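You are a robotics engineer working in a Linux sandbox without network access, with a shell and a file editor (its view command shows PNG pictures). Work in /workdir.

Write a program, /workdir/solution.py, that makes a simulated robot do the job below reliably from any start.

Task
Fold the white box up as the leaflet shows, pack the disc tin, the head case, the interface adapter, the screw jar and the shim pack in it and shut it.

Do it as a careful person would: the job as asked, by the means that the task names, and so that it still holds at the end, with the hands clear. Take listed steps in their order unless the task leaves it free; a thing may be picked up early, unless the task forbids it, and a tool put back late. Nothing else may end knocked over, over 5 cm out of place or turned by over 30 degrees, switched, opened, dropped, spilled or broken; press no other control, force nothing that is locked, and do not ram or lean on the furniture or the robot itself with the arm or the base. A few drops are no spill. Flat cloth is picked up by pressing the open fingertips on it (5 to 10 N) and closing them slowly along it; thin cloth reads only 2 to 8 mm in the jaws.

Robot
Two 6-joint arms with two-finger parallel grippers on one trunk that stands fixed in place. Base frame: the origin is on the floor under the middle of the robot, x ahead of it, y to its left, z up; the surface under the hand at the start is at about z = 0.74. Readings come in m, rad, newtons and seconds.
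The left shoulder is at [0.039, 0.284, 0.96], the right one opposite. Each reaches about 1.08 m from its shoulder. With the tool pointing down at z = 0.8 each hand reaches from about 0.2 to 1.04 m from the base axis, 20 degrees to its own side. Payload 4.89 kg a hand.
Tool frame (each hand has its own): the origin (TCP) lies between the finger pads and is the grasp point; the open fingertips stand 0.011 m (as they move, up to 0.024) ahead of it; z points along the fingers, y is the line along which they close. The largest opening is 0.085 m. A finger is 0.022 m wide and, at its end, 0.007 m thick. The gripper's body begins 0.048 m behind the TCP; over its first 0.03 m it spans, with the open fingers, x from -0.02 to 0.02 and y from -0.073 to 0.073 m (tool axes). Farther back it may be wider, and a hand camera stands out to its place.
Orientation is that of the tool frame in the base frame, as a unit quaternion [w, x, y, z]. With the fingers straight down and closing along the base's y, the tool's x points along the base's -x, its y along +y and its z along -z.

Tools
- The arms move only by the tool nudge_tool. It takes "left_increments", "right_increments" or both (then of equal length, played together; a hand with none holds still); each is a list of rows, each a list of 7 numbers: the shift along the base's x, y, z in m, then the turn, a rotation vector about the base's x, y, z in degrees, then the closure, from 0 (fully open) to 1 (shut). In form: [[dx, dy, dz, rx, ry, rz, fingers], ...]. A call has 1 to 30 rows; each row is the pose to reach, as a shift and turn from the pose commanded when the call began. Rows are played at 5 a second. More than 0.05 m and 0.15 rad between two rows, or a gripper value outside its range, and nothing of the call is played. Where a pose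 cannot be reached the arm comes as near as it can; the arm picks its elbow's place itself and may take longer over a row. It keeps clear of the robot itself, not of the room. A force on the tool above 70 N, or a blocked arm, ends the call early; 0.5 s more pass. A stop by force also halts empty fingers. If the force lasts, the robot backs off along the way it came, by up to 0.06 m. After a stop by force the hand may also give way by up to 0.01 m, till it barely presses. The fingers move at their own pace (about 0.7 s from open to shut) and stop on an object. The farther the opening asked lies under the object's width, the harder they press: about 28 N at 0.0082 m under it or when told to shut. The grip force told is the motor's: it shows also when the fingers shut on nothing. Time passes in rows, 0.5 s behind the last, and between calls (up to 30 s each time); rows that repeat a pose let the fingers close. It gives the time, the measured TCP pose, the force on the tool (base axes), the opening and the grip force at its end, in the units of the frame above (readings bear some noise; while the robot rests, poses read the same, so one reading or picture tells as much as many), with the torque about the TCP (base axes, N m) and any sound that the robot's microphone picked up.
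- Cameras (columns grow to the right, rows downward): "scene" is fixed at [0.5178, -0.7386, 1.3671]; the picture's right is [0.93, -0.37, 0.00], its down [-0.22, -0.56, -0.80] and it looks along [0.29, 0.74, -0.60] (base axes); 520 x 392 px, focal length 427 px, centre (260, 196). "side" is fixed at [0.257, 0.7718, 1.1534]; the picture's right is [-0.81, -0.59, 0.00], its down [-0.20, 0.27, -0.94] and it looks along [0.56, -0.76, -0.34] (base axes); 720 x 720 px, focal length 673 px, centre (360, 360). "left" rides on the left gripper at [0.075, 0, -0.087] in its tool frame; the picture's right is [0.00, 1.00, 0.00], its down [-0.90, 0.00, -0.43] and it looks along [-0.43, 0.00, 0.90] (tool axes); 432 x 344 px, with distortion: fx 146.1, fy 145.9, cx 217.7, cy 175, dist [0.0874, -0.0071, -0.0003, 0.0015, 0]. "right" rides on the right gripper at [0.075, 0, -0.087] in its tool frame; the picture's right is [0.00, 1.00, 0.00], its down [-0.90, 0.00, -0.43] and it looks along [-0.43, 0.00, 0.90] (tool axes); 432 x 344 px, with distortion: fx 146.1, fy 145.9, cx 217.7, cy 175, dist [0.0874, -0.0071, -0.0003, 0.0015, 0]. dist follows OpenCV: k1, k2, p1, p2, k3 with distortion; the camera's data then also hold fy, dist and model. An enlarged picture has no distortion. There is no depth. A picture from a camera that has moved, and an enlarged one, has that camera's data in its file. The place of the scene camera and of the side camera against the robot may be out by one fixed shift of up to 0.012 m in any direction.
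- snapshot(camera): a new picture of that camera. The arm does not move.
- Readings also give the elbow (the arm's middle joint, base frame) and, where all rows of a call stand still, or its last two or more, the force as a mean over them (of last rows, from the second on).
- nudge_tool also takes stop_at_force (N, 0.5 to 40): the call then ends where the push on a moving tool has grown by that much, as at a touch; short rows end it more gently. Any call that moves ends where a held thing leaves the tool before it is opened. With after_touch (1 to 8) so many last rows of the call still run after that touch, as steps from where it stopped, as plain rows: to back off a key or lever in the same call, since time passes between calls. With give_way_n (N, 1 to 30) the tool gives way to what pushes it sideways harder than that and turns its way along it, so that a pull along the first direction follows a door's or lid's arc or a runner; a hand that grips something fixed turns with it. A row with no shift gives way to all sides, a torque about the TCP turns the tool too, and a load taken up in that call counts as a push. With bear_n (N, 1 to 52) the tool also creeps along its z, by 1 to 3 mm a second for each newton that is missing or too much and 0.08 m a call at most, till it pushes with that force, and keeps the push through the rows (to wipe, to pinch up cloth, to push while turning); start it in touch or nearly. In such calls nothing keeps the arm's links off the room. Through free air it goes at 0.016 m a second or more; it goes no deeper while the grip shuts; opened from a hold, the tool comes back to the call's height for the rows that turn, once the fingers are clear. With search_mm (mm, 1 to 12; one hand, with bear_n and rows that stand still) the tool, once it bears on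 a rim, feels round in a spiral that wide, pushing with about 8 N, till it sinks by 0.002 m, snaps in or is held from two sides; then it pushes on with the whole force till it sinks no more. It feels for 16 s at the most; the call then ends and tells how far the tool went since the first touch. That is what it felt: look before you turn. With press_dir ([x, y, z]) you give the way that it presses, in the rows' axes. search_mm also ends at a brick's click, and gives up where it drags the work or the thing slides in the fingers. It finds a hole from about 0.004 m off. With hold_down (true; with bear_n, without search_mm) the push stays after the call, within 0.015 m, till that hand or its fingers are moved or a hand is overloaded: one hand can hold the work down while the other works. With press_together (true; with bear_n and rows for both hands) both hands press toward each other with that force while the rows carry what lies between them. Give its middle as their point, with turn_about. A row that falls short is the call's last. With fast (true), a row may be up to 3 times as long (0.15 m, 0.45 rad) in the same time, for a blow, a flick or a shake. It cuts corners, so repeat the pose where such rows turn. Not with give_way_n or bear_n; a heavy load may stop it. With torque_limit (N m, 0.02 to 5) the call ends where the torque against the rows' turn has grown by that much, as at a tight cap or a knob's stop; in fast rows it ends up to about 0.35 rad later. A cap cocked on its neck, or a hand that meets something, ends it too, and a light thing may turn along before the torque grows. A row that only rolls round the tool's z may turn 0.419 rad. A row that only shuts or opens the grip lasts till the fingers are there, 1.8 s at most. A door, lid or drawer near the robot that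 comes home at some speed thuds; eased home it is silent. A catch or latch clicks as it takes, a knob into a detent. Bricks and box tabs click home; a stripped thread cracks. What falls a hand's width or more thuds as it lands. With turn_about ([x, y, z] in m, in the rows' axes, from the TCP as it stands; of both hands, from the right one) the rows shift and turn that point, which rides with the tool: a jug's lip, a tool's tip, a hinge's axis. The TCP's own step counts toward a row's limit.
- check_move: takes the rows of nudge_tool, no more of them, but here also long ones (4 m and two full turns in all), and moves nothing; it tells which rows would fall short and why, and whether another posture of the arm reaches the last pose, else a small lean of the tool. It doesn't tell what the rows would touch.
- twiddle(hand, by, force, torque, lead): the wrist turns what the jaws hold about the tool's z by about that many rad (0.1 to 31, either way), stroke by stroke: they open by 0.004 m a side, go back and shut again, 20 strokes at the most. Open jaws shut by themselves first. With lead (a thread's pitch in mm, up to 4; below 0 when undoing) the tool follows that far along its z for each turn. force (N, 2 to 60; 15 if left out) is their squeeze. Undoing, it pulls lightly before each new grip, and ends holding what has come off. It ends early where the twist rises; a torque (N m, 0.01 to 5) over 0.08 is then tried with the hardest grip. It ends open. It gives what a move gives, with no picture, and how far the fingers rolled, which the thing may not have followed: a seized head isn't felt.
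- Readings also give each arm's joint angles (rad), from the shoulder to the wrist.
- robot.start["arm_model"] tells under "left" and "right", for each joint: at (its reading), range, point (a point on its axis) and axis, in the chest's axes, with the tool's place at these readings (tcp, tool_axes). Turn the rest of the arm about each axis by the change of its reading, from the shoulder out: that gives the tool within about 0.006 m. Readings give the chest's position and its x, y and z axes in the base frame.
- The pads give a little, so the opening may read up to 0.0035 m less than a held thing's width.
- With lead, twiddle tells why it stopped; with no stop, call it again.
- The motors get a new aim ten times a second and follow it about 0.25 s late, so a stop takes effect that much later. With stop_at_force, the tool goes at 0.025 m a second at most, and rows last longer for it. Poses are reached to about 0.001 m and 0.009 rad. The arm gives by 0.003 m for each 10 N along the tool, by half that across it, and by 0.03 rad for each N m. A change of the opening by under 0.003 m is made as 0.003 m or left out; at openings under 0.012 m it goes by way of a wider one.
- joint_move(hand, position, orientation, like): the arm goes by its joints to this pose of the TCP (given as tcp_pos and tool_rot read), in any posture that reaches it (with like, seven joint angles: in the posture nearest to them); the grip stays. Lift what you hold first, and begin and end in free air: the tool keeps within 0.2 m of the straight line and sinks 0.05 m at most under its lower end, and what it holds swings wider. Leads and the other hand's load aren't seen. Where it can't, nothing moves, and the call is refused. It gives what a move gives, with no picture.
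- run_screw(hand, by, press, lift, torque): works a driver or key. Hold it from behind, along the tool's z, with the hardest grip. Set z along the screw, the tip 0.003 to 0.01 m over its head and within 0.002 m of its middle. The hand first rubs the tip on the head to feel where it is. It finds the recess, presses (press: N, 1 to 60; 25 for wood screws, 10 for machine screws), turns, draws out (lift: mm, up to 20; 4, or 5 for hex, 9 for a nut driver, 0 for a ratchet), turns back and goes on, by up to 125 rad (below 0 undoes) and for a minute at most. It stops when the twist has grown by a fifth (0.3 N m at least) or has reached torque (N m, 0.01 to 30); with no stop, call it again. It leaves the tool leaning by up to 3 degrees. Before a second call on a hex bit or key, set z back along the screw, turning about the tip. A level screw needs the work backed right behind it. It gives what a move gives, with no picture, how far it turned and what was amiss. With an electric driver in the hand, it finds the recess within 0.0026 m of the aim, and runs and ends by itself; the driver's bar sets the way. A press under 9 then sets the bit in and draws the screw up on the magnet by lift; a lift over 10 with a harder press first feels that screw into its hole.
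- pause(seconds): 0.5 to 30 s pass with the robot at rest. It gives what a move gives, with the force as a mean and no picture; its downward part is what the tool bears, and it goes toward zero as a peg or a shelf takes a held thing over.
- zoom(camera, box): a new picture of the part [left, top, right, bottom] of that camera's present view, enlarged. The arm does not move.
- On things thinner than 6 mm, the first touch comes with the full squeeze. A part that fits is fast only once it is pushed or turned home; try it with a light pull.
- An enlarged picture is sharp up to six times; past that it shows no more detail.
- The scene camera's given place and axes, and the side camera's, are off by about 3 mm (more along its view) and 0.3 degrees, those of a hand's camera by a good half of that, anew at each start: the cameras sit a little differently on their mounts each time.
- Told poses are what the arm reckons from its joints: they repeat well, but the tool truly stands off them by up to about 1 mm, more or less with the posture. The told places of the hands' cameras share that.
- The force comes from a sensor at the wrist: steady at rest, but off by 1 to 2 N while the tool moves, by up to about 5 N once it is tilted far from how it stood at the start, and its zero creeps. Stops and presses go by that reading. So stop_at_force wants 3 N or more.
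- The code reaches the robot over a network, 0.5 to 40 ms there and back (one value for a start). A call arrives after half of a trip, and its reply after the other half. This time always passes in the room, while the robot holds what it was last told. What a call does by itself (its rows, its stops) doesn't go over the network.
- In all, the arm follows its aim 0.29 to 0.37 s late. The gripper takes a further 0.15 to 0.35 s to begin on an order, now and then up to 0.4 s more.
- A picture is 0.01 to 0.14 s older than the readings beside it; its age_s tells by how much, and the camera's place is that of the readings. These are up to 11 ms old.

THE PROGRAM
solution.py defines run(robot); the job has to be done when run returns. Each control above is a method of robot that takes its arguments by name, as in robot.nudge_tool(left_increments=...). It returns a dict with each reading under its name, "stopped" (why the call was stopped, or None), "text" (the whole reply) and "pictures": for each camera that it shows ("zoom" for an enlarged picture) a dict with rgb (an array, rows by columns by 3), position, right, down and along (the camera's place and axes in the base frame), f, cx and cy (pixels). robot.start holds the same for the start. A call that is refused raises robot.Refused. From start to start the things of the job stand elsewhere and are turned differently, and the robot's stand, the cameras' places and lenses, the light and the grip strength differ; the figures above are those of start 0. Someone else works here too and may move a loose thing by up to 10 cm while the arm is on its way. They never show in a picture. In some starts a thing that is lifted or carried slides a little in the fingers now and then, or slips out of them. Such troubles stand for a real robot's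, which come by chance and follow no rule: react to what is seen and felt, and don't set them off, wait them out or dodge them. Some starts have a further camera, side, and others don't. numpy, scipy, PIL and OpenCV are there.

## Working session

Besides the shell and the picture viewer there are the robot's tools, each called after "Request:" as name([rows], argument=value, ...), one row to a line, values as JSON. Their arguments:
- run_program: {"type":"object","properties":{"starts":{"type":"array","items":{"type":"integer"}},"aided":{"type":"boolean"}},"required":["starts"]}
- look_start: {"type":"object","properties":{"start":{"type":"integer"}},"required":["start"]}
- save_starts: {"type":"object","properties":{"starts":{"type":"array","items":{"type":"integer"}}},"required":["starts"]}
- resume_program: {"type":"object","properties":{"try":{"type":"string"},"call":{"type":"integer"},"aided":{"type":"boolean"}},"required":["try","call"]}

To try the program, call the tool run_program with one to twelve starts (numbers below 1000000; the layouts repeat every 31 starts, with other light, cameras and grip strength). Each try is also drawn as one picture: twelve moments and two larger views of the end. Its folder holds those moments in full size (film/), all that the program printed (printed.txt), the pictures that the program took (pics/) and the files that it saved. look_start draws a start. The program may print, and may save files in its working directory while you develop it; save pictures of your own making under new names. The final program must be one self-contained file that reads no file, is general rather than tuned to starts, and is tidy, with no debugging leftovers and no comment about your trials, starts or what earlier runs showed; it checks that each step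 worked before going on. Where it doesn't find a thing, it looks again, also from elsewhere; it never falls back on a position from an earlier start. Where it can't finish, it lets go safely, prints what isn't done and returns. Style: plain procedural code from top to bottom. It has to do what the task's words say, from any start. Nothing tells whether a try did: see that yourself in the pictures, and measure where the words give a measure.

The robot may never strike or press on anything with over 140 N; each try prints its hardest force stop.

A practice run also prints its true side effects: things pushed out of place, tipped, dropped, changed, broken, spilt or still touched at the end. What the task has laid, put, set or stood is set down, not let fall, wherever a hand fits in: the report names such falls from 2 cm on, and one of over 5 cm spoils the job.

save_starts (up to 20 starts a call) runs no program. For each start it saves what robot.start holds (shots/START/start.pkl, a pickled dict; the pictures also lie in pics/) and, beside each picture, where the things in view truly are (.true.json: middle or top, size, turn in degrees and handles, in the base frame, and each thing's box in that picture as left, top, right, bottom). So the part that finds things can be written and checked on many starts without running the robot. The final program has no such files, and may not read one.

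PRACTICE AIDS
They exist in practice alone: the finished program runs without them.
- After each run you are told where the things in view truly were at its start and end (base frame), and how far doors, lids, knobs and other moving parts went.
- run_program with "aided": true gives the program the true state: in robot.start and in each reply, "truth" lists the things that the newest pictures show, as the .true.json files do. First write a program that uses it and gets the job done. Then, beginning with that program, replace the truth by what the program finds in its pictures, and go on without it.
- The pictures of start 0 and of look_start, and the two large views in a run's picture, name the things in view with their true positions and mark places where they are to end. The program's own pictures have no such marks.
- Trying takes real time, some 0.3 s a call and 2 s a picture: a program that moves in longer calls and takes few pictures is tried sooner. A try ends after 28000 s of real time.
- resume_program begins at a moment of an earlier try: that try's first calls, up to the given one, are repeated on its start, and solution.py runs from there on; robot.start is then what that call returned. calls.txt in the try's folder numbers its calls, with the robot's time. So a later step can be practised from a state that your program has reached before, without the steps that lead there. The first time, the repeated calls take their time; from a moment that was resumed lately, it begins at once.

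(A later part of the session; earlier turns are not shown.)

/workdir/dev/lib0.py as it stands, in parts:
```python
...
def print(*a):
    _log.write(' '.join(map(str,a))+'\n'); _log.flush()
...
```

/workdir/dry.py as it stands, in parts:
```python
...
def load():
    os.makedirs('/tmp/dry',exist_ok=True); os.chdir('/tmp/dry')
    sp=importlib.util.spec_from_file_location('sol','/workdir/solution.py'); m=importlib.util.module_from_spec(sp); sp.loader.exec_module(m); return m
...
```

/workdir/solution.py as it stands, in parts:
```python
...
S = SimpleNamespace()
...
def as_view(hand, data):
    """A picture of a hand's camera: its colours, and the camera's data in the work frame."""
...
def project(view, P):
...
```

Request:
run_program(starts=[23,24,25,28,8,11,15,19], aided=true)

```text
start 23: the program ran to its end; ended at 774 s after 447 calls; force stops 0; side effects: none; picture: runs/053_start23/film.png
truly, at the start (base frame, m): white box middle [0.803, -0.069, 0.741], turned 0.0 degrees; disc tin middle [0.756, 0.311, 0.748], turned 27.0 degrees; white box inside top [0.803, -0.068, 0.743], turned 0.0 degrees; head case middle [0.84, 0.305, 0.749], turned -173.0 degrees; interface adapter middle [0.757, -0.41, 0.748], turned 166.0 degrees; screw jar middle [0.874, -0.413, 0.75], turned 143.0 degrees; shim pack middle [0.643, -0.237, 0.748], turned 30.0 degrees; white box left lid wing middle [0.704, 0.13, 0.741], turned to 0.0 degrees (shut 90.0, open 0.0); white box lid flap middle [0.804, 0.218, 0.741], turned to 0.0 degrees (shut 90.0, open 0.0); white box lid middle [0.804, 0.127, 0.741], turned to 0.0 degrees (shut 90.0, open 0.0); white box inner wall middle [0.803, -0.225, 0.741], turned to 0.0 degrees (shut 90.0, open 0.0);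 white box left front ear middle [0.693, -0.172, 0.741], turned to -0.0 degrees (shut 90.0, open 0.0); white box wall top middle [0.803, -0.198, 0.741], turned to -0.0 degrees (shut 90.0, open 0.0); white box left back ear middle [0.693, 0.031, 0.741], turned to 0.0 degrees (shut 90.0, open 0.0); white box front wall middle [0.803, -0.17, 0.741], turned to -0.0 degrees (shut 90.0, open 0.0); white box back wall middle [0.804, 0.031, 0.741], turned to -0.0 degrees (shut 90.0, open 0.0)
truly, at the end (base frame, m): white box middle [0.698, -0.006, 0.741], turned 2.0 degrees; disc tin middle [0.665, -0.029, 0.751], turned 128.0 degrees; white box inside top [0.698, -0.004, 0.743], turned 2.0 degrees; head case middle [0.74, -0.038, 0.752], turned 1.0 degrees; interface adapter middle [0.745, 0.018, 0.751], turned -88.0 degrees; screw jar middle [0.654, 0.021, 0.753], turned -125.0 degrees; shim pack middle [0.699, 0.022, 0.751], turned 93.0 degrees; white box left front ear middle [0.644, -0.081, 0.765], turned to 89.6 degrees (shut 90.0, open 0.0); white box wall top middle [0.701, -0.079, 0.79], turned to 89.0 degrees (shut 90.0, open 0.0); white box left back ear middle [0.636, 0.062, 0.765], turned to 96.7 degrees (shut 90.0, open 0.0); white box front wall middle [0.701, -0.083, 0.766], turned to 89.4 degrees (shut 90.0, open 0.0); white box inner wall middle [0.701, -0.075, 0.766], turned to 90.2 degrees (shut 90.0, open 0.0); white box back wall middle [0.696, 0.071, 0.766], turned to 90.7 degrees (shut 90.0, open 0.0); white box lid flap middle [0.701, -0.069, 0.763], turned to 97.1 degrees (shut 90.0, open 0.0); white box right front ear middle [0.758, -0.077, 0.766], turned to 89.6 degrees (shut 90.0, open 0.0)
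truly, parts that move: white box left lid wing turns from 90 (shut) to 0 (open) degrees: 0 at the start, -7.8 to 95.8 on the way, 87.8 at the end; white box lid flap turns from 90 (shut) to 0 (open) degrees: 0 at the start, -0.1 to 164.1 on the way, 97.1 at the end; white box lid turns from 90 (shut) to 0 (open) degrees: 0 at the start, -1.6 to 92.1 on the way, 92.1 at the end; white box inner wall turns from 90 (shut) to 0 (open) degrees: 0 at the start, 0 to 108.6 on the way, 90.2 at the end; white box left front ear turns from 90 (shut) to 0 (open) degrees: -0 at the start, -3.6 to 146.4 on the way, 89.6 at the end; white box wall top turns from 90 (shut) to 0 (open) degrees: -0 at the start, -0 to 115.8 on the way, 89 at the end; white box left back ear turns from 90 (shut) to 0 (open) degrees: 0 at the start, -3.6 to 165.8 on the way, 96.7 at the end; white box front wall turns from 90 (shut) to 0 (open) degrees: -0 at the start, -0.6 to 90.5 on the way, 89.4 at the end

start 24: the program ran to its end; ended at 740 s after 420 calls; force stops 0; side effects: none; picture: runs/053_start24/film.png
truly, at the start (base frame, m): white box middle [0.775, -0.029, 0.741], turned -30.0 degrees; disc tin middle [0.917, 0.335, 0.748], turned 20.0 degrees; white box inside top [0.776, -0.028, 0.743], turned -30.0 degrees; head case middle [0.782, 0.332, 0.749], turned -139.0 degrees; interface adapter middle [0.968, -0.374, 0.748], turned -120.0 degrees; screw jar middle [0.71, -0.417, 0.75], turned 123.0 degrees; shim pack middle [1.024, -0.173, 0.748], turned 96.0 degrees; white box left lid wing middle [0.787, 0.194, 0.741], turned to 0.0 degrees (shut 90.0, open 0.0); white box left back ear middle [0.729, 0.113, 0.741], turned to 0.0 degrees (shut 90.0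, open 0.0); white box inner wall middle [0.698, -0.164, 0.741], turned to 0.0 degrees (shut 90.0, open 0.0); white box left front ear middle [0.628, -0.063, 0.741], turned to -0.0 degrees (shut 90.0, open 0.0); white box wall top middle [0.711, -0.14, 0.741], turned to -0.0 degrees (shut 90.0, open 0.0); white box left side middle [0.679, 0.026, 0.741], turned to 0.0 degrees (shut 90.0, open 0.0); white box front wall middle [0.725, -0.117, 0.741], turned to -0.0 degrees (shut 90.0, open 0.0); white box lid middle [0.873, 0.141, 0.741], turned to 0.0 degrees (shut 90.0, open 0.0); white box lid flap middle [0.918, 0.22, 0.741], turned to 0.0 degrees (shut 90.0, open 0.0)
truly, at the end (base frame, m): white box middle [0.698, -0.004, 0.741], turned 1.0 degrees; disc tin middle [0.665, -0.028, 0.751], turned 116.0 degrees; white box inside top [0.698, -0.002, 0.743], turned 1.0 degrees; head case middle [0.739, -0.035, 0.752], turned 0.0 degrees; interface adapter middle [0.746, 0.019, 0.751], turned -89.0 degrees; screw jar middle [0.654, 0.023, 0.753], turned -145.0 degrees; shim pack middle [0.7, 0.025, 0.751], turned 91.0 degrees; white box left front ear middle [0.642, -0.078, 0.766], turned to 89.6 degrees (shut 90.0, open 0.0); white box wall top middle [0.7, -0.077, 0.79], turned to 89.3 degrees (shut 90.0, open 0.0); white box left back ear middle [0.638, 0.065, 0.765], turned to 96.7 degrees (shut 90.0, open 0.0); white box front wall middle [0.7, -0.081, 0.766], turned to 89.4 degrees (shut 90.0, open 0.0); white box back wall middle [0.697, 0.072, 0.766], turned to 90.7 degrees (shut 90.0, open 0.0); white box inner wall middle [0.7, -0.074, 0.766], turned to 89.8 degrees (shut 90.0, open 0.0); white box lid flap middle [0.699, -0.067, 0.763], turned to 97.3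 degrees (shut 90.0, open 0.0); white box right front ear middle [0.757, -0.076, 0.766], turned to 89.6 degrees (shut 90.0, open 0.0)
truly, parts that move: white box left lid wing turns from 90 (shut) to 0 (open) degrees: 0 at the start, -8 to 95.4 on the way, 87.8 at the end; white box left back ear turns from 90 (shut) to 0 (open) degrees: 0 at the start, -4.5 to 165.7 on the way, 96.7 at the end; white box inner wall turns from 90 (shut) to 0 (open) degrees: 0 at the start, 0 to 108.1 on the way, 89.8 at the end; white box left front ear turns from 90 (shut) to 0 (open) degrees: -0 at the start, -4.5 to 145.4 on the way, 89.6 at the end; white box wall top turns from 90 (shut) to 0 (open) degrees: -0 at the start, -0 to 124.3 on the way, 89.3 at the end; white box left side turns from 90 (shut) to 0 (open) degrees: 0 at the start, 0 to 136.7 on the way, 89.9 at the end; white box front wall turns from 90 (shut) to 0 (open) degrees: -0 at the start, -0 to 90.2 on the way, 89.4 at the end; white box lid turns from 90 (shut) to 0 (open) degrees: 0 at the start, -1.4 to 92.1 on the way, 92.1 at the end

start 25: the program ran to its end; ended at 769 s after 442 calls; force stops 0; side effects: none; picture: runs/053_start25/film.png
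truly, at the start (base frame, m): white box middle [0.828, -0.057, 0.741], turned 2.0 degrees; disc tin middle [0.662, 0.329, 0.748], turned -172.0 degrees; white box inside top [0.828, -0.056, 0.743], turned 2.0 degrees; head case middle [0.833, 0.341, 0.749], turned 29.0 degrees; interface adapter middle [0.648, -0.156, 0.748], turned -59.0 degrees; screw jar middle [0.874, -0.284, 0.75], turned -5.0 degrees; shim pack middle [0.931, -0.345, 0.748], turned -115.0 degrees; white box left lid wing middle [0.72, 0.138, 0.741], turned to 0.0 degrees (shut 90.0, open 0.0); white box left back ear middle [0.714, 0.038, 0.741], turned to 0.0 degrees (shut 90.0, open 0.0); white box lid flap middle [0.817, 0.23, 0.741], turned to 0.0 degrees (shut 90.0, open 0.0); white box lid middle [0.82, 0.139, 0.741], turned to 0.0 degrees (shut 90.0, open 0.0); white box back wall middle [0.824, 0.043, 0.741], turned to -0.0 degrees (shut 90.0, open 0.0); white box left front ear middle [0.722, -0.164, 0.741], turned to -0.0 degrees (shut 90.0, open 0.0); white box inner wall middle [0.835, -0.212, 0.741], turned to 0.0 degrees (shut 90.0, open 0.0); white box left side middle [0.718, -0.062, 0.741], turned to 0.0 degrees (shut 90.0, open 0.0); white box wall top middle [0.834, -0.185, 0.741], turned to -0.0 degrees (shut 90.0, open 0.0)
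truly, at the end (base frame, m): white box middle [0.702, -0.006, 0.741], turned 0.0 degrees; disc tin middle [0.668, -0.03, 0.751], turned -72.0 degrees; white box inside top [0.702, -0.004, 0.743], turned 0.0 degrees; head case middle [0.743, -0.038, 0.752], turned 179.0 degrees; interface adapter middle [0.75, 0.023, 0.751], turned 90.0 degrees; screw jar middle [0.656, 0.022, 0.753], turned 69.0 degrees; shim pack middle [0.703, 0.023, 0.751], turned -89.0 degrees; white box left front ear middle [0.644, -0.079, 0.766], turned to 89.6 degrees (shut 90.0, open 0.0); white box wall top middle [0.702, -0.08, 0.79], turned to 89.9 degrees (shut 90.0, open 0.0); white box left back ear middle [0.642, 0.065, 0.766], turned to 95.1 degrees (shut 90.0, open 0.0); white box front wall middle [0.702, -0.083, 0.766], turned to 89.4 degrees (shut 90.0, open 0.0); white box inner wall middle [0.702, -0.076, 0.766], turned to 89.3 degrees (shut 90.0, open 0.0); white box lid flap middle [0.702, -0.07, 0.765], turned to 96.6 degrees (shut 90.0, open 0.0); white box back wall middle [0.702, 0.07, 0.766], turned to 90.6 degrees (shut 90.0, open 0.0); white box right front ear middle [0.759, -0.08, 0.766], turned to 89.6 degrees (shut 90.0, open 0.0)
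truly, parts that move: white box left lid wing turns from 90 (shut) to 0 (open) degrees: 0 at the start, -6.8 to 94.2 on the way, 87.8 at the end; white box left back ear turns from 90 (shut) to 0 (open) degrees: 0 at the start, -5.6 to 163.2 on the way, 95.1 at the end; white box lid flap turns from 90 (shut) to 0 (open) degrees: 0 at the start, 0 to 163.3 on the way, 96.6 at the end; white box lid turns from 90 (shut) to 0 (open) degrees: 0 at the start, -1.6 to 91.5 on the way, 91.4 at the end; white box back wall turns from 90 (shut) to 0 (open) degrees: -0 at the start, -0.9 to 90.7 on the way, 90.6 at the end; white box left front ear turns from 90 (shut) to 0 (open) degrees: -0 at the start, -5.7 to 147.2 on the way, 89.6 at the end; white box inner wall turns from 90 (shut) to 0 (open) degrees: 0 at the start, 0 to 108.9 on the way, 89.3 at the end; white box left side turns from 90 (shut) to 0 (open) degrees: 0 at the start, 0 to 137.3 on the way, 89.6 at the end

start 28: the program ran to its end; ended at 766 s after 473 calls; force stops 0; side effects: none; picture: runs/053_start28/film.png
truly, at the start (base frame, m): white box middle [0.809, 0.114, 0.741], turned 18.0 degrees; disc tin middle [0.617, 0.139, 0.748], turned 33.0 degrees; white box inside top [0.809, 0.115, 0.743], turned 18.0 degrees; head case middle [0.645, 0.468, 0.749], turned 106.0 degrees; interface adapter middle [0.791, -0.125, 0.748], turned 3.0 degrees; screw jar middle [0.777, -0.24, 0.75], turned 125.0 degrees; shim pack middle [0.626, -0.285, 0.748], turned 72.0 degrees; white box left lid wing middle [0.653, 0.273, 0.741], turned to 0.0 degrees (shut 90.0, open 0.0); white box left back ear middle [0.673, 0.175, 0.741], turned to 0.0 degrees (shut 90.0, open 0.0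); white box lid middle [0.749, 0.3, 0.741], turned to 0.0 degrees (shut 90.0, open 0.0); white box back wall middle [0.778, 0.21, 0.741], turned to -0.0 degrees (shut 90.0, open 0.0); white box left side middle [0.704, 0.08, 0.741], turned to 0.0 degrees (shut 90.0, open 0.0); white box lid flap middle [0.721, 0.387, 0.741], turned to 0.0 degrees (shut 90.0, open 0.0); white box right lid wing middle [0.844, 0.334, 0.741], turned to 0.0 degrees (shut 90.0, open 0.0); white box right back ear middle [0.884, 0.243, 0.741], turned to 0.0 degrees (shut 90.0, open 0.0); white box left front ear middle [0.736, -0.018, 0.741], turned to -0.0 degrees (shut 90.0, open 0.0)
truly, at the end (base frame, m): white box middle [0.705, -0.007, 0.741], turned 0.0 degrees; disc tin middle [0.673, -0.031, 0.751], turned 148.0 degrees; white box inside top [0.705, -0.006, 0.743], turned 0.0 degrees; head case middle [0.746, -0.039, 0.752], turned 178.0 degrees; interface adapter middle [0.754, 0.022, 0.751], turned 90.0 degrees; screw jar middle [0.741, -0.233, 0.756], turned -23.0 degrees; shim pack middle [0.708, 0.021, 0.751], turned 91.0 degrees; white box left front ear middle [0.648, -0.08, 0.766], turned to 89.6 degrees (shut 90.0, open 0.0); white box wall top middle [0.705, -0.081, 0.79], turned to 90.4 degrees (shut 90.0, open 0.0); white box front wall middle [0.705, -0.084, 0.766], turned to 89.4 degrees (shut 90.0, open 0.0); white box left back ear middle [0.646, 0.063, 0.766], turned to 96.1 degrees (shut 90.0, open 0.0); white box inner wall middle [0.705, -0.077, 0.766], turned to 88.7 degrees (shut 90.0, open 0.0); white box lid flap middle [0.705, -0.071, 0.764], turned to 97.8 degrees (shut 90.0, open 0.0); white box back wall middle [0.706, 0.069, 0.766], turned to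 90.7 degrees (shut 90.0, open 0.0); white box right front ear middle [0.762, -0.081, 0.766], turned to 89.6 degrees (shut 90.0, open 0.0)
truly, parts that move: white box left lid wing turns from 90 (shut) to 0 (open) degrees: 0 at the start, -7.6 to 94.5 on the way, 87.8 at the end; white box left back ear turns from 90 (shut) to 0 (open) degrees: 0 at the start, -5.1 to 164.3 on the way, 96.1 at the end; white box lid turns from 90 (shut) to 0 (open) degrees: 0 at the start, -1.5 to 91.7 on the way, 91.7 at the end; white box back wall turns from 90 (shut) to 0 (open) degrees: -0 at the start, -1 to 90.7 on the way, 90.7 at the end; white box left side turns from 90 (shut) to 0 (open) degrees: 0 at the start, -0.1 to 137 on the way, 89.8 at the end; white box lid flap turns from 90 (shut) to 0 (open) degrees: 0 at the start, 0 to 165.1 on the way, 97.8 at the end; white box right lid wing turns from 90 (shut) to 0 (open) degrees: 0 at the start, -1.4 to 91 on the way, 87.8 at the end; white box right back ear turns from 90 (shut) to 0 (open) degrees: 0 at the start, -6.3 to 165 on the way, 96.7 at the end
The screw jar shows neither in the box nor on the bench.

start 8: the program ran to its end; ended at 719 s after 417 calls; force stops 0; side effects: none; picture: runs/053_start8/film.png
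truly, at the start (base frame, m): white box middle [0.767, -0.06, 0.741], turned -14.0 degrees; disc tin middle [0.687, 0.351, 0.748], turned 140.0 degrees; white box inside top [0.767, -0.058, 0.743], turned -14.0 degrees; head case middle [0.877, 0.428, 0.749], turned -38.0 degrees; interface adapter middle [1.01, -0.269, 0.748], turned 13.0 degrees; screw jar middle [1.004, -0.186, 0.75], turned -167.0 degrees; shim pack middle [0.683, -0.369, 0.748], turned -22.0 degrees; white box left front ear middle [0.635, -0.132, 0.741], turned to -0.0 degrees (shut 90.0, open 0.0); white box inner wall middle [0.729, -0.21, 0.741], turned to 0.0 degrees (shut 90.0, open 0.0); white box wall top middle [0.736, -0.184, 0.741], turned to -0.0 degrees (shut 90.0, open 0.0); white box left lid wing middle [0.718, 0.158, 0.741], turned to 0.0 degrees (shut 90.0, open 0.0); white box front wall middle [0.742, -0.158, 0.741], turned to -0.0 degrees (shut 90.0, open 0.0); white box left side middle [0.66, -0.033, 0.741], turned to 0.0 degrees (shut 90.0, open 0.0); white box left back ear middle [0.684, 0.064, 0.741], turned to 0.0 degrees (shut 90.0, open 0.0); white box lid flap middle [0.837, 0.219, 0.741], turned to 0.0 degrees (shut 90.0, open 0.0); white box lid middle [0.815, 0.131, 0.741], turned to 0.0 degrees (shut 90.0, open 0.0)
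truly, at the end (base frame, m): white box middle [0.698, -0.004, 0.741], turned 0.0 degrees; disc tin middle [0.665, -0.027, 0.751], turned -121.0 degrees; white box inside top [0.698, -0.002, 0.743], turned 0.0 degrees; head case middle [0.736, -0.036, 0.752], turned -1.0 degrees; interface adapter middle [0.746, 0.024, 0.751], turned 90.0 degrees; screw jar middle [0.652, 0.024, 0.753], turned -97.0 degrees; shim pack middle [0.699, 0.025, 0.751], turned 91.0 degrees; white box left front ear middle [0.64, -0.077, 0.766], turned to 89.6 degrees (shut 90.0, open 0.0); white box wall top middle [0.698, -0.077, 0.79], turned to 90.4 degrees (shut 90.0, open 0.0); white box left back ear middle [0.638, 0.066, 0.766], turned to 97.1 degrees (shut 90.0, open 0.0); white box front wall middle [0.698, -0.081, 0.766], turned to 89.4 degrees (shut 90.0, open 0.0); white box inner wall middle [0.698, -0.074, 0.766], turned to 88.8 degrees (shut 90.0, open 0.0); white box back wall middle [0.698, 0.072, 0.766], turned to 90.7 degrees (shut 90.0, open 0.0); white box lid flap middle [0.698, -0.068, 0.765], turned to 96.3 degrees (shut 90.0, open 0.0); white box right front ear middle [0.755, -0.077, 0.766], turned to 89.6 degrees (shut 90.0, open 0.0)
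truly, parts that move: white box left front ear turns from 90 (shut) to 0 (open) degrees: -0 at the start, -4.9 to 148.1 on the way, 89.6 at the end; white box inner wall turns from 90 (shut) to 0 (open) degrees: 0 at the start, -1.1 to 108 on the way, 88.8 at the end; white box wall top turns from 90 (shut) to 0 (open) degrees: -0 at the start, -0.1 to 128 on the way, 90.4 at the end; white box left lid wing turns from 90 (shut) to 0 (open) degrees: 0 at the start, -7.6 to 93.6 on the way, 87.8 at the end; white box front wall turns from 90 (shut) to 0 (open) degrees: -0 at the start, -0 to 90.1 on the way, 89.4 at the end; white box left side turns from 90 (shut) to 0 (open) degrees: 0 at the start, 0 to 136.9 on the way, 89.9 at the end; white box left back ear turns from 90 (shut) to 0 (open) degrees: 0 at the start, -4.9 to 166.1 on the way, 97.1 at the end; white box lid flap turns from 90 (shut) to 0 (open) degrees: 0 at the start, 0 to 162.7 on the way, 96.3 at the end

start 11: the program ran to its end; ended at 729 s after 421 calls; force stops 0; side effects: none; picture: runs/053_start11/film.png
truly, at the start (base frame, m): white box middle [0.815, -0.089, 0.741], turned 33.0 degrees; disc tin middle [0.828, 0.233, 0.748], turned -26.0 degrees; white box inside top [0.815, -0.088, 0.743], turned 33.0 degrees; head case middle [0.946, 0.068, 0.749], turned -62.0 degrees; interface adapter middle [0.715, -0.453, 0.748], turned 18.0 degrees; screw jar middle [0.659, -0.293, 0.75], turned 123.0 degrees; shim pack middle [0.87, -0.423, 0.748], turned -16.0 degrees; white box lid flap middle [0.66, 0.152, 0.741], turned to 0.0 degrees (shut 90.0, open 0.0); white box lid middle [0.709, 0.076, 0.741], turned to 0.0 degrees (shut 90.0, open 0.0); white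 box right lid wing middle [0.792, 0.133, 0.741], turned to 0.0 degrees (shut 90.0, open 0.0); white box left lid wing middle [0.623, 0.024, 0.741], turned to 0.0 degrees (shut 90.0, open 0.0); white box back wall middle [0.761, -0.004, 0.741], turned to -0.0 degrees (shut 90.0, open 0.0); white box right back ear middle [0.854, 0.055, 0.741], turned to 0.0 degrees (shut 90.0, open 0.0); white box left back ear middle [0.668, -0.065, 0.741], turned to 0.0 degrees (shut 90.0, open 0.0); white box left side middle [0.722, -0.149, 0.741], turned to 0.0 degrees (shut 90.0, open 0.0); white box left front ear middle [0.778, -0.235, 0.741], turned to -0.0 degrees (shut 90.0, open 0.0)
truly, at the end (base frame, m): white box middle [0.697, -0.007, 0.741], turned -1.0 degrees; disc tin middle [0.663, -0.03, 0.751], turned 79.0 degrees; white box inside top [0.697, -0.006, 0.743], turned -1.0 degrees; head case middle [0.735, -0.04, 0.752], turned -1.0 degrees; interface adapter middle [0.745, 0.023, 0.751], turned 89.0 degrees; screw jar middle [0.652, 0.023, 0.753], turned -160.0 degrees; shim pack middle [0.699, 0.022, 0.751], turned 89.0 degrees; white box left front ear middle [0.639, -0.08, 0.766], turned to 89.6 degrees (shut 90.0, open 0.0); white box wall top middle [0.696, -0.081, 0.79], turned to 90.5 degrees (shut 90.0, open 0.0); white box front wall middle [0.696, -0.084, 0.766], turned to 89.4 degrees (shut 90.0, open 0.0); white box left back ear middle [0.638, 0.063, 0.765], turned to 96.4 degrees (shut 90.0, open 0.0); white box inner wall middle [0.696, -0.077, 0.766], turned to 88.7 degrees (shut 90.0, open 0.0); white box lid flap middle [0.696, -0.071, 0.764], turned to 97.0 degrees (shut 90.0, open 0.0); white box back wall middle [0.698, 0.069, 0.766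], turned to 90.7 degrees (shut 90.0, open 0.0); white box right front ear middle [0.754, -0.081, 0.766], turned to 89.6 degrees (shut 90.0, open 0.0)
truly, parts that move: white box lid flap turns from 90 (shut) to 0 (open) degrees: 0 at the start, 0 to 164 on the way, 97 at the end; white box lid turns from 90 (shut) to 0 (open) degrees: 0 at the start, -1.5 to 91.9 on the way, 91.9 at the end; white box right lid wing turns from 90 (shut) to 0 (open) degrees: 0 at the start, -1.3 to 91.9 on the way, 87.8 at the end; white box left lid wing turns from 90 (shut) to 0 (open) degrees: 0 at the start, -7.2 to 94.3 on the way, 87.8 at the end; white box back wall turns from 90 (shut) to 0 (open) degrees: -0 at the start, -1.1 to 90.7 on the way, 90.7 at the end; white box right back ear turns from 90 (shut) to 0 (open) degrees: 0 at the start, -4.9 to 163.8 on the way, 95.6 at the end; white box left back ear turns from 90 (shut) to 0 (open) degrees: 0 at the start, -4.2 to 165.1 on the way, 96.4 at the end; white box left side turns from 90 (shut) to 0 (open) degrees: 0 at the start, 0 to 136.5 on the way, 90 at the end

start 15: the program ran to its end; ended at 771 s after 459 calls; force stops 0; side effects: none; picture: runs/053_start15/film.png
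truly, at the start (base frame, m): white box middle [0.82, -0.133, 0.741], turned 1.0 degrees; disc tin middle [0.725, 0.357, 0.748], turned 4.0 degrees; white box inside top [0.82, -0.131, 0.743], turned 1.0 degrees; head case middle [0.875, 0.404, 0.749], turned 98.0 degrees; interface adapter middle [0.638, 0.059, 0.748], turned -77.0 degrees; screw jar middle [0.675, -0.361, 0.75], turned 124.0 degrees; shim pack middle [0.963, -0.306, 0.748], turned -142.0 degrees; white box left front ear middle [0.711, -0.238, 0.741], turned to -0.0 degrees (shut 90.0, open 0.0); white box left side middle [0.709, -0.135, 0.741], turned to 0.0 degrees (shut 90.0, open 0.0); white box front wall middle [0.821, -0.234, 0.741], turned to -0.0 degrees (shut 90.0, open 0.0); white box wall top middle [0.822, -0.261, 0.741], turned to -0.0 degrees (shut 90.0, open 0.0); white box inner wall middle [0.823, -0.288, 0.741], turned to 0.0 degrees (shut 90.0, open 0.0); white box left back ear middle [0.707, -0.035, 0.741], turned to 0.0 degrees (shut 90.0, open 0.0); white box right front ear middle [0.932, -0.233, 0.741], turned to -0.0 degrees (shut 90.0, open 0.0); white box back wall middle [0.818, -0.032, 0.741], turned to -0.0 degrees (shut 90.0, open 0.0); white box left lid wing middle [0.715, 0.064, 0.741], turned to 0.0 degrees (shut 90.0, open 0.0)
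truly, at the end (base frame, m): white box middle [0.7, -0.009, 0.741], turned -1.0 degrees; disc tin middle [0.666, -0.031, 0.751], turned 95.0 degrees; white box inside top [0.7, -0.007, 0.743], turned -1.0 degrees; head case middle [0.739, -0.041, 0.752], turned 177.0 degrees; interface adapter middle [0.749, 0.017, 0.751], turned 89.0 degrees; screw jar middle [0.656, 0.02, 0.753], turned -152.0 degrees; shim pack middle [0.703, 0.02, 0.751], turned -91.0 degrees; white box left front ear middle [0.641, -0.081, 0.766], turned to 89.6 degrees (shut 90.0, open 0.0); white box wall top middle [0.698, -0.082, 0.79], turned to 90.4 degrees (shut 90.0, open 0.0); white box front wall middle [0.698, -0.085, 0.766], turned to 89.4 degrees (shut 90.0, open 0.0); white box left back ear middle [0.641, 0.063, 0.766], turned to 96.3 degrees (shut 90.0, open 0.0); white box inner wall middle [0.698, -0.078, 0.766], turned to 88.8 degrees (shut 90.0, open 0.0); white box lid flap middle [0.698, -0.072, 0.764], turned to 97.4 degrees (shut 90.0, open 0.0); white box back wall middle [0.701, 0.068, 0.766], turned to 90.7 degrees (shut 90.0, open 0.0); white box right front ear middle [0.756, -0.083, 0.766], turned to 89.6 degrees (shut 90.0, open 0.0)
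truly, parts that move: white box left front ear turns from 90 (shut) to 0 (open) degrees: -0 at the start, -3.6 to 145.6 on the way, 89.6 at the end; white box left side turns from 90 (shut) to 0 (open) degrees: 0 at the start, 0 to 136.2 on the way, 89.9 at the end; white box front wall turns from 90 (shut) to 0 (open) degrees: -0 at the start, -0.1 to 89.8 on the way, 89.4 at the end; white box wall top turns from 90 (shut) to 0 (open) degrees: -0 at the start, -0 to 123.3 on the way, 90.4 at the end; white box inner wall turns from 90 (shut) to 0 (open) degrees: 0 at the start, -0.2 to 107 on the way, 88.8 at the end; white box left back ear turns from 90 (shut) to 0 (open) degrees: 0 at the start, -3.5 to 164.7 on the way, 96.3 at the end; white box right front ear turns from 90 (shut) to 0 (open) degrees: -0 at the start, -4.8 to 147 on the way, 89.6 at the end; white box back wall turns from 90 (shut) to 0 (open) degrees: -0 at the start, -1.1 to 90.7 on the way, 90.7 at the end

start 19: the program ran to its end; ended at 751 s after 432 calls; force stops 0; side effects: none; picture: runs/053_start19/film.png
truly, at the start (base frame, m): white box middle [0.773, 0.017, 0.741], turned -38.0 degrees; disc tin middle [0.72, 0.355, 0.748], turned -46.0 degrees; white box inside top [0.774, 0.018, 0.743], turned -38.0 degrees; head case middle [0.728, 0.254, 0.749], turned -94.0 degrees; interface adapter middle [0.982, -0.092, 0.748], turned 157.0 degrees; screw jar middle [0.707, -0.29, 0.75], turned 79.0 degrees; shim pack middle [0.818, -0.325, 0.748], turned -172.0 degrees; white box inner wall middle [0.678, -0.106, 0.741], turned to 0.0 degrees (shut 90.0, open 0.0); white box left back ear middle [0.746, 0.164, 0.741], turned to 0.0 degrees (shut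 90.0, open 0.0); white box left side middle [0.685, 0.084, 0.741], turned to 0.0 degrees (shut 90.0, open 0.0); white box right front ear middle [0.798, -0.132, 0.741], turned to -0.0 degrees (shut 90.0, open 0.0); white box wall top middle [0.695, -0.085, 0.741], turned to -0.0 degrees (shut 90.0, open 0.0); white box left lid wing middle [0.814, 0.236, 0.741], turned to 0.0 degrees (shut 90.0, open 0.0); white box front wall middle [0.711, -0.063, 0.741], turned to -0.0 degrees (shut 90.0, open 0.0); white box left front ear middle [0.623, 0.003, 0.741], turned to -0.0 degrees (shut 90.0, open 0.0); white box back wall middle [0.834, 0.097, 0.741], turned to -0.0 degrees (shut 90.0, open 0.0)
truly, at the end (base frame, m): white box middle [0.702, -0.007, 0.741], turned -1.0 degrees; disc tin middle [0.669, -0.03, 0.751], turned 50.0 degrees; white box inside top [0.702, -0.006, 0.743], turned -1.0 degrees; head case middle [0.742, -0.041, 0.752], turned -1.0 degrees; interface adapter middle [0.751, 0.016, 0.751], turned -91.0 degrees; screw jar middle [0.656, 0.022, 0.753], turned 157.0 degrees; shim pack middle [0.705, 0.02, 0.751], turned -90.0 degrees; white box left front ear middle [0.644, -0.08, 0.766], turned to 89.6 degrees (shut 90.0, open 0.0); white box wall top middle [0.701, -0.081, 0.79], turned to 90.0 degrees (shut 90.0, open 0.0); white box front wall middle [0.701, -0.084, 0.766], turned to 89.4 degrees (shut 90.0, open 0.0); white box left back ear middle [0.644, 0.064, 0.766], turned to 96.2 degrees (shut 90.0, open 0.0); white box inner wall middle [0.701, -0.077, 0.766], turned to 89.2 degrees (shut 90.0, open 0.0); white box lid flap middle [0.701, -0.071, 0.764], turned to 96.7 degrees (shut 90.0, open 0.0); white box back wall middle [0.704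, 0.069, 0.766], turned to 90.7 degrees (shut 90.0, open 0.0); white box right front ear middle [0.758, -0.082, 0.766], turned to 89.6 degrees (shut 90.0, open 0.0)
truly, parts that move: white box inner wall turns from 90 (shut) to 0 (open) degrees: 0 at the start, 0 to 108.3 on the way, 89.2 at the end; white box left back ear turns from 90 (shut) to 0 (open) degrees: 0 at the start, -5 to 164.7 on the way, 96.2 at the end; white box left side turns from 90 (shut) to 0 (open) degrees: 0 at the start, -0.1 to 136.9 on the way, 89.8 at the end; white box right front ear turns from 90 (shut) to 0 (open) degrees: -0 at the start, -3.8 to 146.7 on the way, 89.6 at the end; white box wall top turns from 90 (shut) to 0 (open) degrees: -0 at the start, -0 to 125.5 on the way, 90 at the end; white box left lid wing turns from 90 (shut) to 0 (open) degrees: 0 at the start, -8 to 94.2 on the way, 87.8 at the end; white box front wall turns from 90 (shut) to 0 (open) degrees: -0 at the start, -0.2 to 90 on the way, 89.4 at the end; white box left front ear turns from 90 (shut) to 0 (open) degrees: -0 at the start, -5 to 146.5 on the way, 89.6 at the end
```

```bash
cd /workdir; python3 dig.py 053 | cut -c1-420
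```

```text
053_start11 surveys 3 | clamp 4 | crease 124/11 | nest 85,82 | closeFz 2,4,18,3,4,10,5,8 | pinch w14.4 g18,w9.2 g27 | squeeze 0 | top 90 | flapabove 68,70 | flapdownFz 3,3 | wingF 7.1 | seat 84/84/58 | pushmax 7 | low 0.0,-0.5,3.3,3.1,2.6,3.5,3.3 | err x-2.0..0.8 y-1.3..-0.2 | brown -0.02,0.01 | short 0 | edge 578.1]
053_start15 surveys 4 | clamp 3,4 | crease 123/12 | nest 85,79 | closeFz 4,9,28,2,5,7,4,6 | pinch w19.6 g22,w9.2 g8 | squeeze 0 | top 90 | flapabove 69,70 | flapdownFz 3,4 | wingF 7.0 | seat 84/84/58 | pushmax 7 | low 0.6,0.6,3.4,3.0,5.1,3.6,4.3 | err x-1.1..2.2 y-0.8..0.1 | brown -0.02,-0.03 | short 0 | edge 580.1]
053_start19 surveys 3 | clamp 3 | crease 126/10 | nest 84,80 | closeFz 3,8,29,1,6,4,4,5 | pinch w9.2 g14,w9.2 g14 | squeeze 0 | top 90 | flapabove 69,70 | flapdownFz 1,2 | wingF 7.0 | seat 84/84/57 | pushmax 6 | low 0.1,0.2,0.3,3.9,3.2,4.2,2.8,3.5 | err x-0.8..2.7 y-0.4..0.7 | brown -0.02,-0.02 | short 0 | edge 582.2]
053_start23 surveys 3 | clamp 3 | crease 116/20 | nest 84,80 | closeFz 3,5,18,2,6,5,3,4 | pinch w18.7 g18,w9.4 g22 | squeeze 0 | top 89 | flapabove 69,69 | flapdownFz 1,2 | wingF 7.0 | seat 84/84/58 | pushmax 11 | low -0.0,0.6,0.7,3.7,3.2,4.2,3.8,3.1 | err x-2.0..2.1 y-1.1..-0.1 | brown -0.02,-0.03 | short 0 | edge 581.1]
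      [26] missed shim pack F[-162 -168   31] F[0 0 0] w0.0 g20 [803 -69   0] t0 
053_start24 surveys 3 | clamp 4 | crease 124/11 | nest 84,80 | closeFz 2,8,30,1,4,9,5,6 | pinch w9.2 g15,w9.2 g15 | squeeze 0 | top 89 | flapabove 69,70 | flapdownFz 2,4 | wingF 6.7 | seat 83/83/57 | pushmax 8 | low -0.1,-0.1,3.8,3.3,4.4,3.3,3.6 | err x-1.0..2.6 y-1.8..0.5 | brown -0.02,-0.02 | short 0 | edge 578.1]
053_start25 surveys 3 | clamp 3 | crease 121/13 | nest 84,79 | closeFz 2,7,24,1,4,6,1,3 | pinch w24.7 g19,w9.1 g22 | squeeze 0 | top 90 | flapabove 69,70 | flapdownFz 2,4 | wingF 6.3 | seat 83/84/58 | pushmax 13 | low -0.7,-0.4,0.3,3.9,3.3,4.2,3.4,2.9 | err x-1.2..1.1 y-1.2..0.3 | brown -0.03,-0.00 | short 0 | edge 579.4]
053_start28 surveys 3 | clamp 4 | crease 127/8 | nest 85,79 | closeFz 4,13,39,3,8,14,5,6 | pinch w9.2 g25,w9.2 g25 | squeeze 0 | top 90 | flapabove 68,71 | flapdownFz 2,2 | wingF 8.6 | seat 84/84/57 | pushmax 8 | low -0.7,0.0,38.2,3.3,4.8,3.1,3.9 | err x-0.3..2.0 y-1.2..0.2 | brown -0.02,-0.01 | short 0 | edge 581.9]
         in box screw jar None [0.741, -0.233, 0.756] -23.0
         found screw jar None [0.741, -0.233, 0.756] -23.0
         found screw jar None [0.741, -0.233, 0.756] -23.0
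         found screw jar None [0.741, -0.233, 0.756] -23.0
053_start8 surveys 3 | clamp 4 | crease 128/6 | nest 85,82 | closeFz 6,17,4,6,7,5,7 | pinch w9.1 g37,w9.1 g37 | squeeze 0 | top 90 | flapabove 69,70 | flapdownFz 3,4 | wingF 7.5 | seat 84/84/58 | pushmax 7 | low 0.1,-0.1,4.3,4.1,5.4,3.7,2.8 | err x-0.6..2.6 y-1.3..0.4 | brown -0.02,-0.02 | short 0 | edge 579.]
```

```bash
cd /workdir; grep -n -A14 "gripped screw jar" runs/053_start28/log.txt | cut -c1-190 | tail -22; python3 - <<'EOF'
import pickle,numpy as np
from PIL import Image
P=pickle.load(open('/workdir/runs/053_start28/pics.pkl','rb'))
print([(e['n'],e['k'][0]) for e in P if e['tag']=='pack'][:60])
t=P[-1]['truth']['screw jar']; print(t)
EOF
```

```text
100:[291] gripped screw jar F[ 123 -237   31] F[0 0 0] w31.6 g28 [646  -4   0] t0 BaWa 51?,LeLiWi 72?,Li 50?,LiFl 98?,RiLiWi 38
101-  # 293 ['stopped in row 11 (right hand): the held thing left the tool; the commanded pose is now the measured one']
102-[293] lowered 38.2 F[ 122 -202   69] F[0 1 0] w0.0 g23 [646  -4   0] t0 BaWa 51?,LeLiWi 72?,Li 50?,LiFl 98?,RiLiWi 38
103-[300] relocated [647.7  -3.8   0.1] 92 [646  -4   0] t0 BaWa 51?,LeLiWi 72?,Li 50,LiFl 98,RiLiWi 38
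104-   in box screw jar None [0.741, -0.233, 0.756] -23.0
105-   found screw jar None [0.741, -0.233, 0.756] -23.0
106-   found screw jar None [0.741, -0.233, 0.756] -23.0
107-   found screw jar None [0.741, -0.233, 0.756] -23.0
108-   found shim pack [ 627.3 -283.3   71.6] [0.626, -0.285, 0.748] 72.0
109-[362] gripped shim pack F[ -24 -289   32] F[0 2 0] w24.0 g28 [646  -4   0] t0 BaWa 52?,LeLiWi 39,Li 50,LiFl 98?,RiLiWi 38?
110-  # 366 ["stopped in row 6 (right hand): the force on the tool changed by as much as was asked; the commanded pose now lies on the row's line, as far along as the tool got"]
111-[366] lowered 3.3 F[ 0 20 35] F[0 2 0] w24.0 g27 [646  -4   0] t0 BaWa 52,LeLiWi 39?,Li 50,LiFl 98?,RiLiWi 38?
112-[373] relocated [647.8  -4.    0.2] 90 [646  -4   0] t0 BaWa 52?,LeLiWi 39?,Li 50,LiFl 98,RiLiWi 38
113-   in box shim pack [648.7  25.5  90.2] [0.647, 0.025, 0.751] 90.0
114-   found interface adapter [ 760.4 -339.7  180. ] [0.761, -0.34, 0.748] 0.0
[(287, 's'), (288, 'z'), (298, 's'), (299, 'z'), (300, 'z'), (303, 's'), (304, 'z'), (305, 'z'), (307, 's'), (308, 'z'), (309, 'z'), (312, 's'), (313, 'z'), (314, 'z'), (316, 's'), (317, 'z'), (318, 'z'), (321, 's'), (322, 'z'), (323, 'z'), (325, 's'), (326, 'z'), (327, 'z'), (330, 's'), (331, 'z'), (332, 'z'), (334, 's'), (335, 'z'), (336, 'z'), (339, 's'), (340, 'z'), (341, 'z'), (343, 's'), (344, 'z'), (345, 'z'), (348, 's'), (349, 'z'), (350, 'z'), (352, 's'), (353, 'z'), (354, 'z'), (358, 's'), (359, 'z'), (371, 's'), (372, 'z'), (373, 'z'), (376, 's'), (377, 'z'), (389, 's'), (390, 'z'), (391, 'z'), (395, 's'), (396, 'z'), (410, 's'), (411, 'z'), (412, 'z'), (416, 's'), (417, 'z'), (431, 's'), (432, 'z')]
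{'name': 'screw jar', 'centre': [0.741, -0.233, 0.756], 'size': [0.032, 0.032, 0.021], 'yaw': -23.0, 'tilt': 86, 'foot_top_z': [0.734, 0.777], 'n': 471}
```

```bash
cd /workdir; python3 - <<'EOF'
import pickle,numpy as np,importlib.util,os,cv2
from PIL import Image
os.chdir('/tmp'); sp=importlib.util.spec_from_file_location('sol','/workdir/solution.py'); m=importlib.util.module_from_spec(sp); sp.loader.exec_module(m)
P=pickle.load(open('/workdir/runs/053_start28/pics.pkl','rb')); ST=pickle.load(open('/workdir/runs/053_start28/states.pkl','rb'))
tiles=[]
for e in P:
    if e['k']=='zoom' and (e['n']==288 or 300<e['n']<356):
        vars(m.S).update(ST[e['n']-1]); m.S.reply=e['reply']; hand=1 if (e['kw']['camera']=='left')==(m.S.mirror[1]>0) else -1
        d=e['reply']['pictures']['zoom']; v=m.as_view(hand,d)
        c=np.array(e['truth']['screw jar']['centre'])*1000*m.S.mirror-[0,0,740]
        px=m.project(v,c); r=int(45*v.focal[0]/np.linalg.norm(c-v.place))
        if (px>r*.5).all() and (px<v.size-r*.5).all():
            im=cv2.getRectSubPix(np.asarray(d['rgb']),(2*r,2*r),tuple(map(float,px))); tiles.append(cv2.resize(im,(200,200),interpolation=cv2.INTER_CUBIC)); print(e['n'],v.place.round(),r)
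while len(tiles)%5: tiles.append(tiles[0]*0)
Image.fromarray(np.vstack([np.hstack(tiles[i:i+5]) for i in range(0,len(tiles),5)])).save('/workdir/m.png')
EOF
```

```text
288 [ 618. -279.  190.] 93
304 [ 670. -209.  477.] 33
322 [ 670. -338.  477.] 32
323 [ 670. -338.  477.] 32
340 [ 670. -419.  478.] 30
341 [ 670. -419.  478.] 30
```

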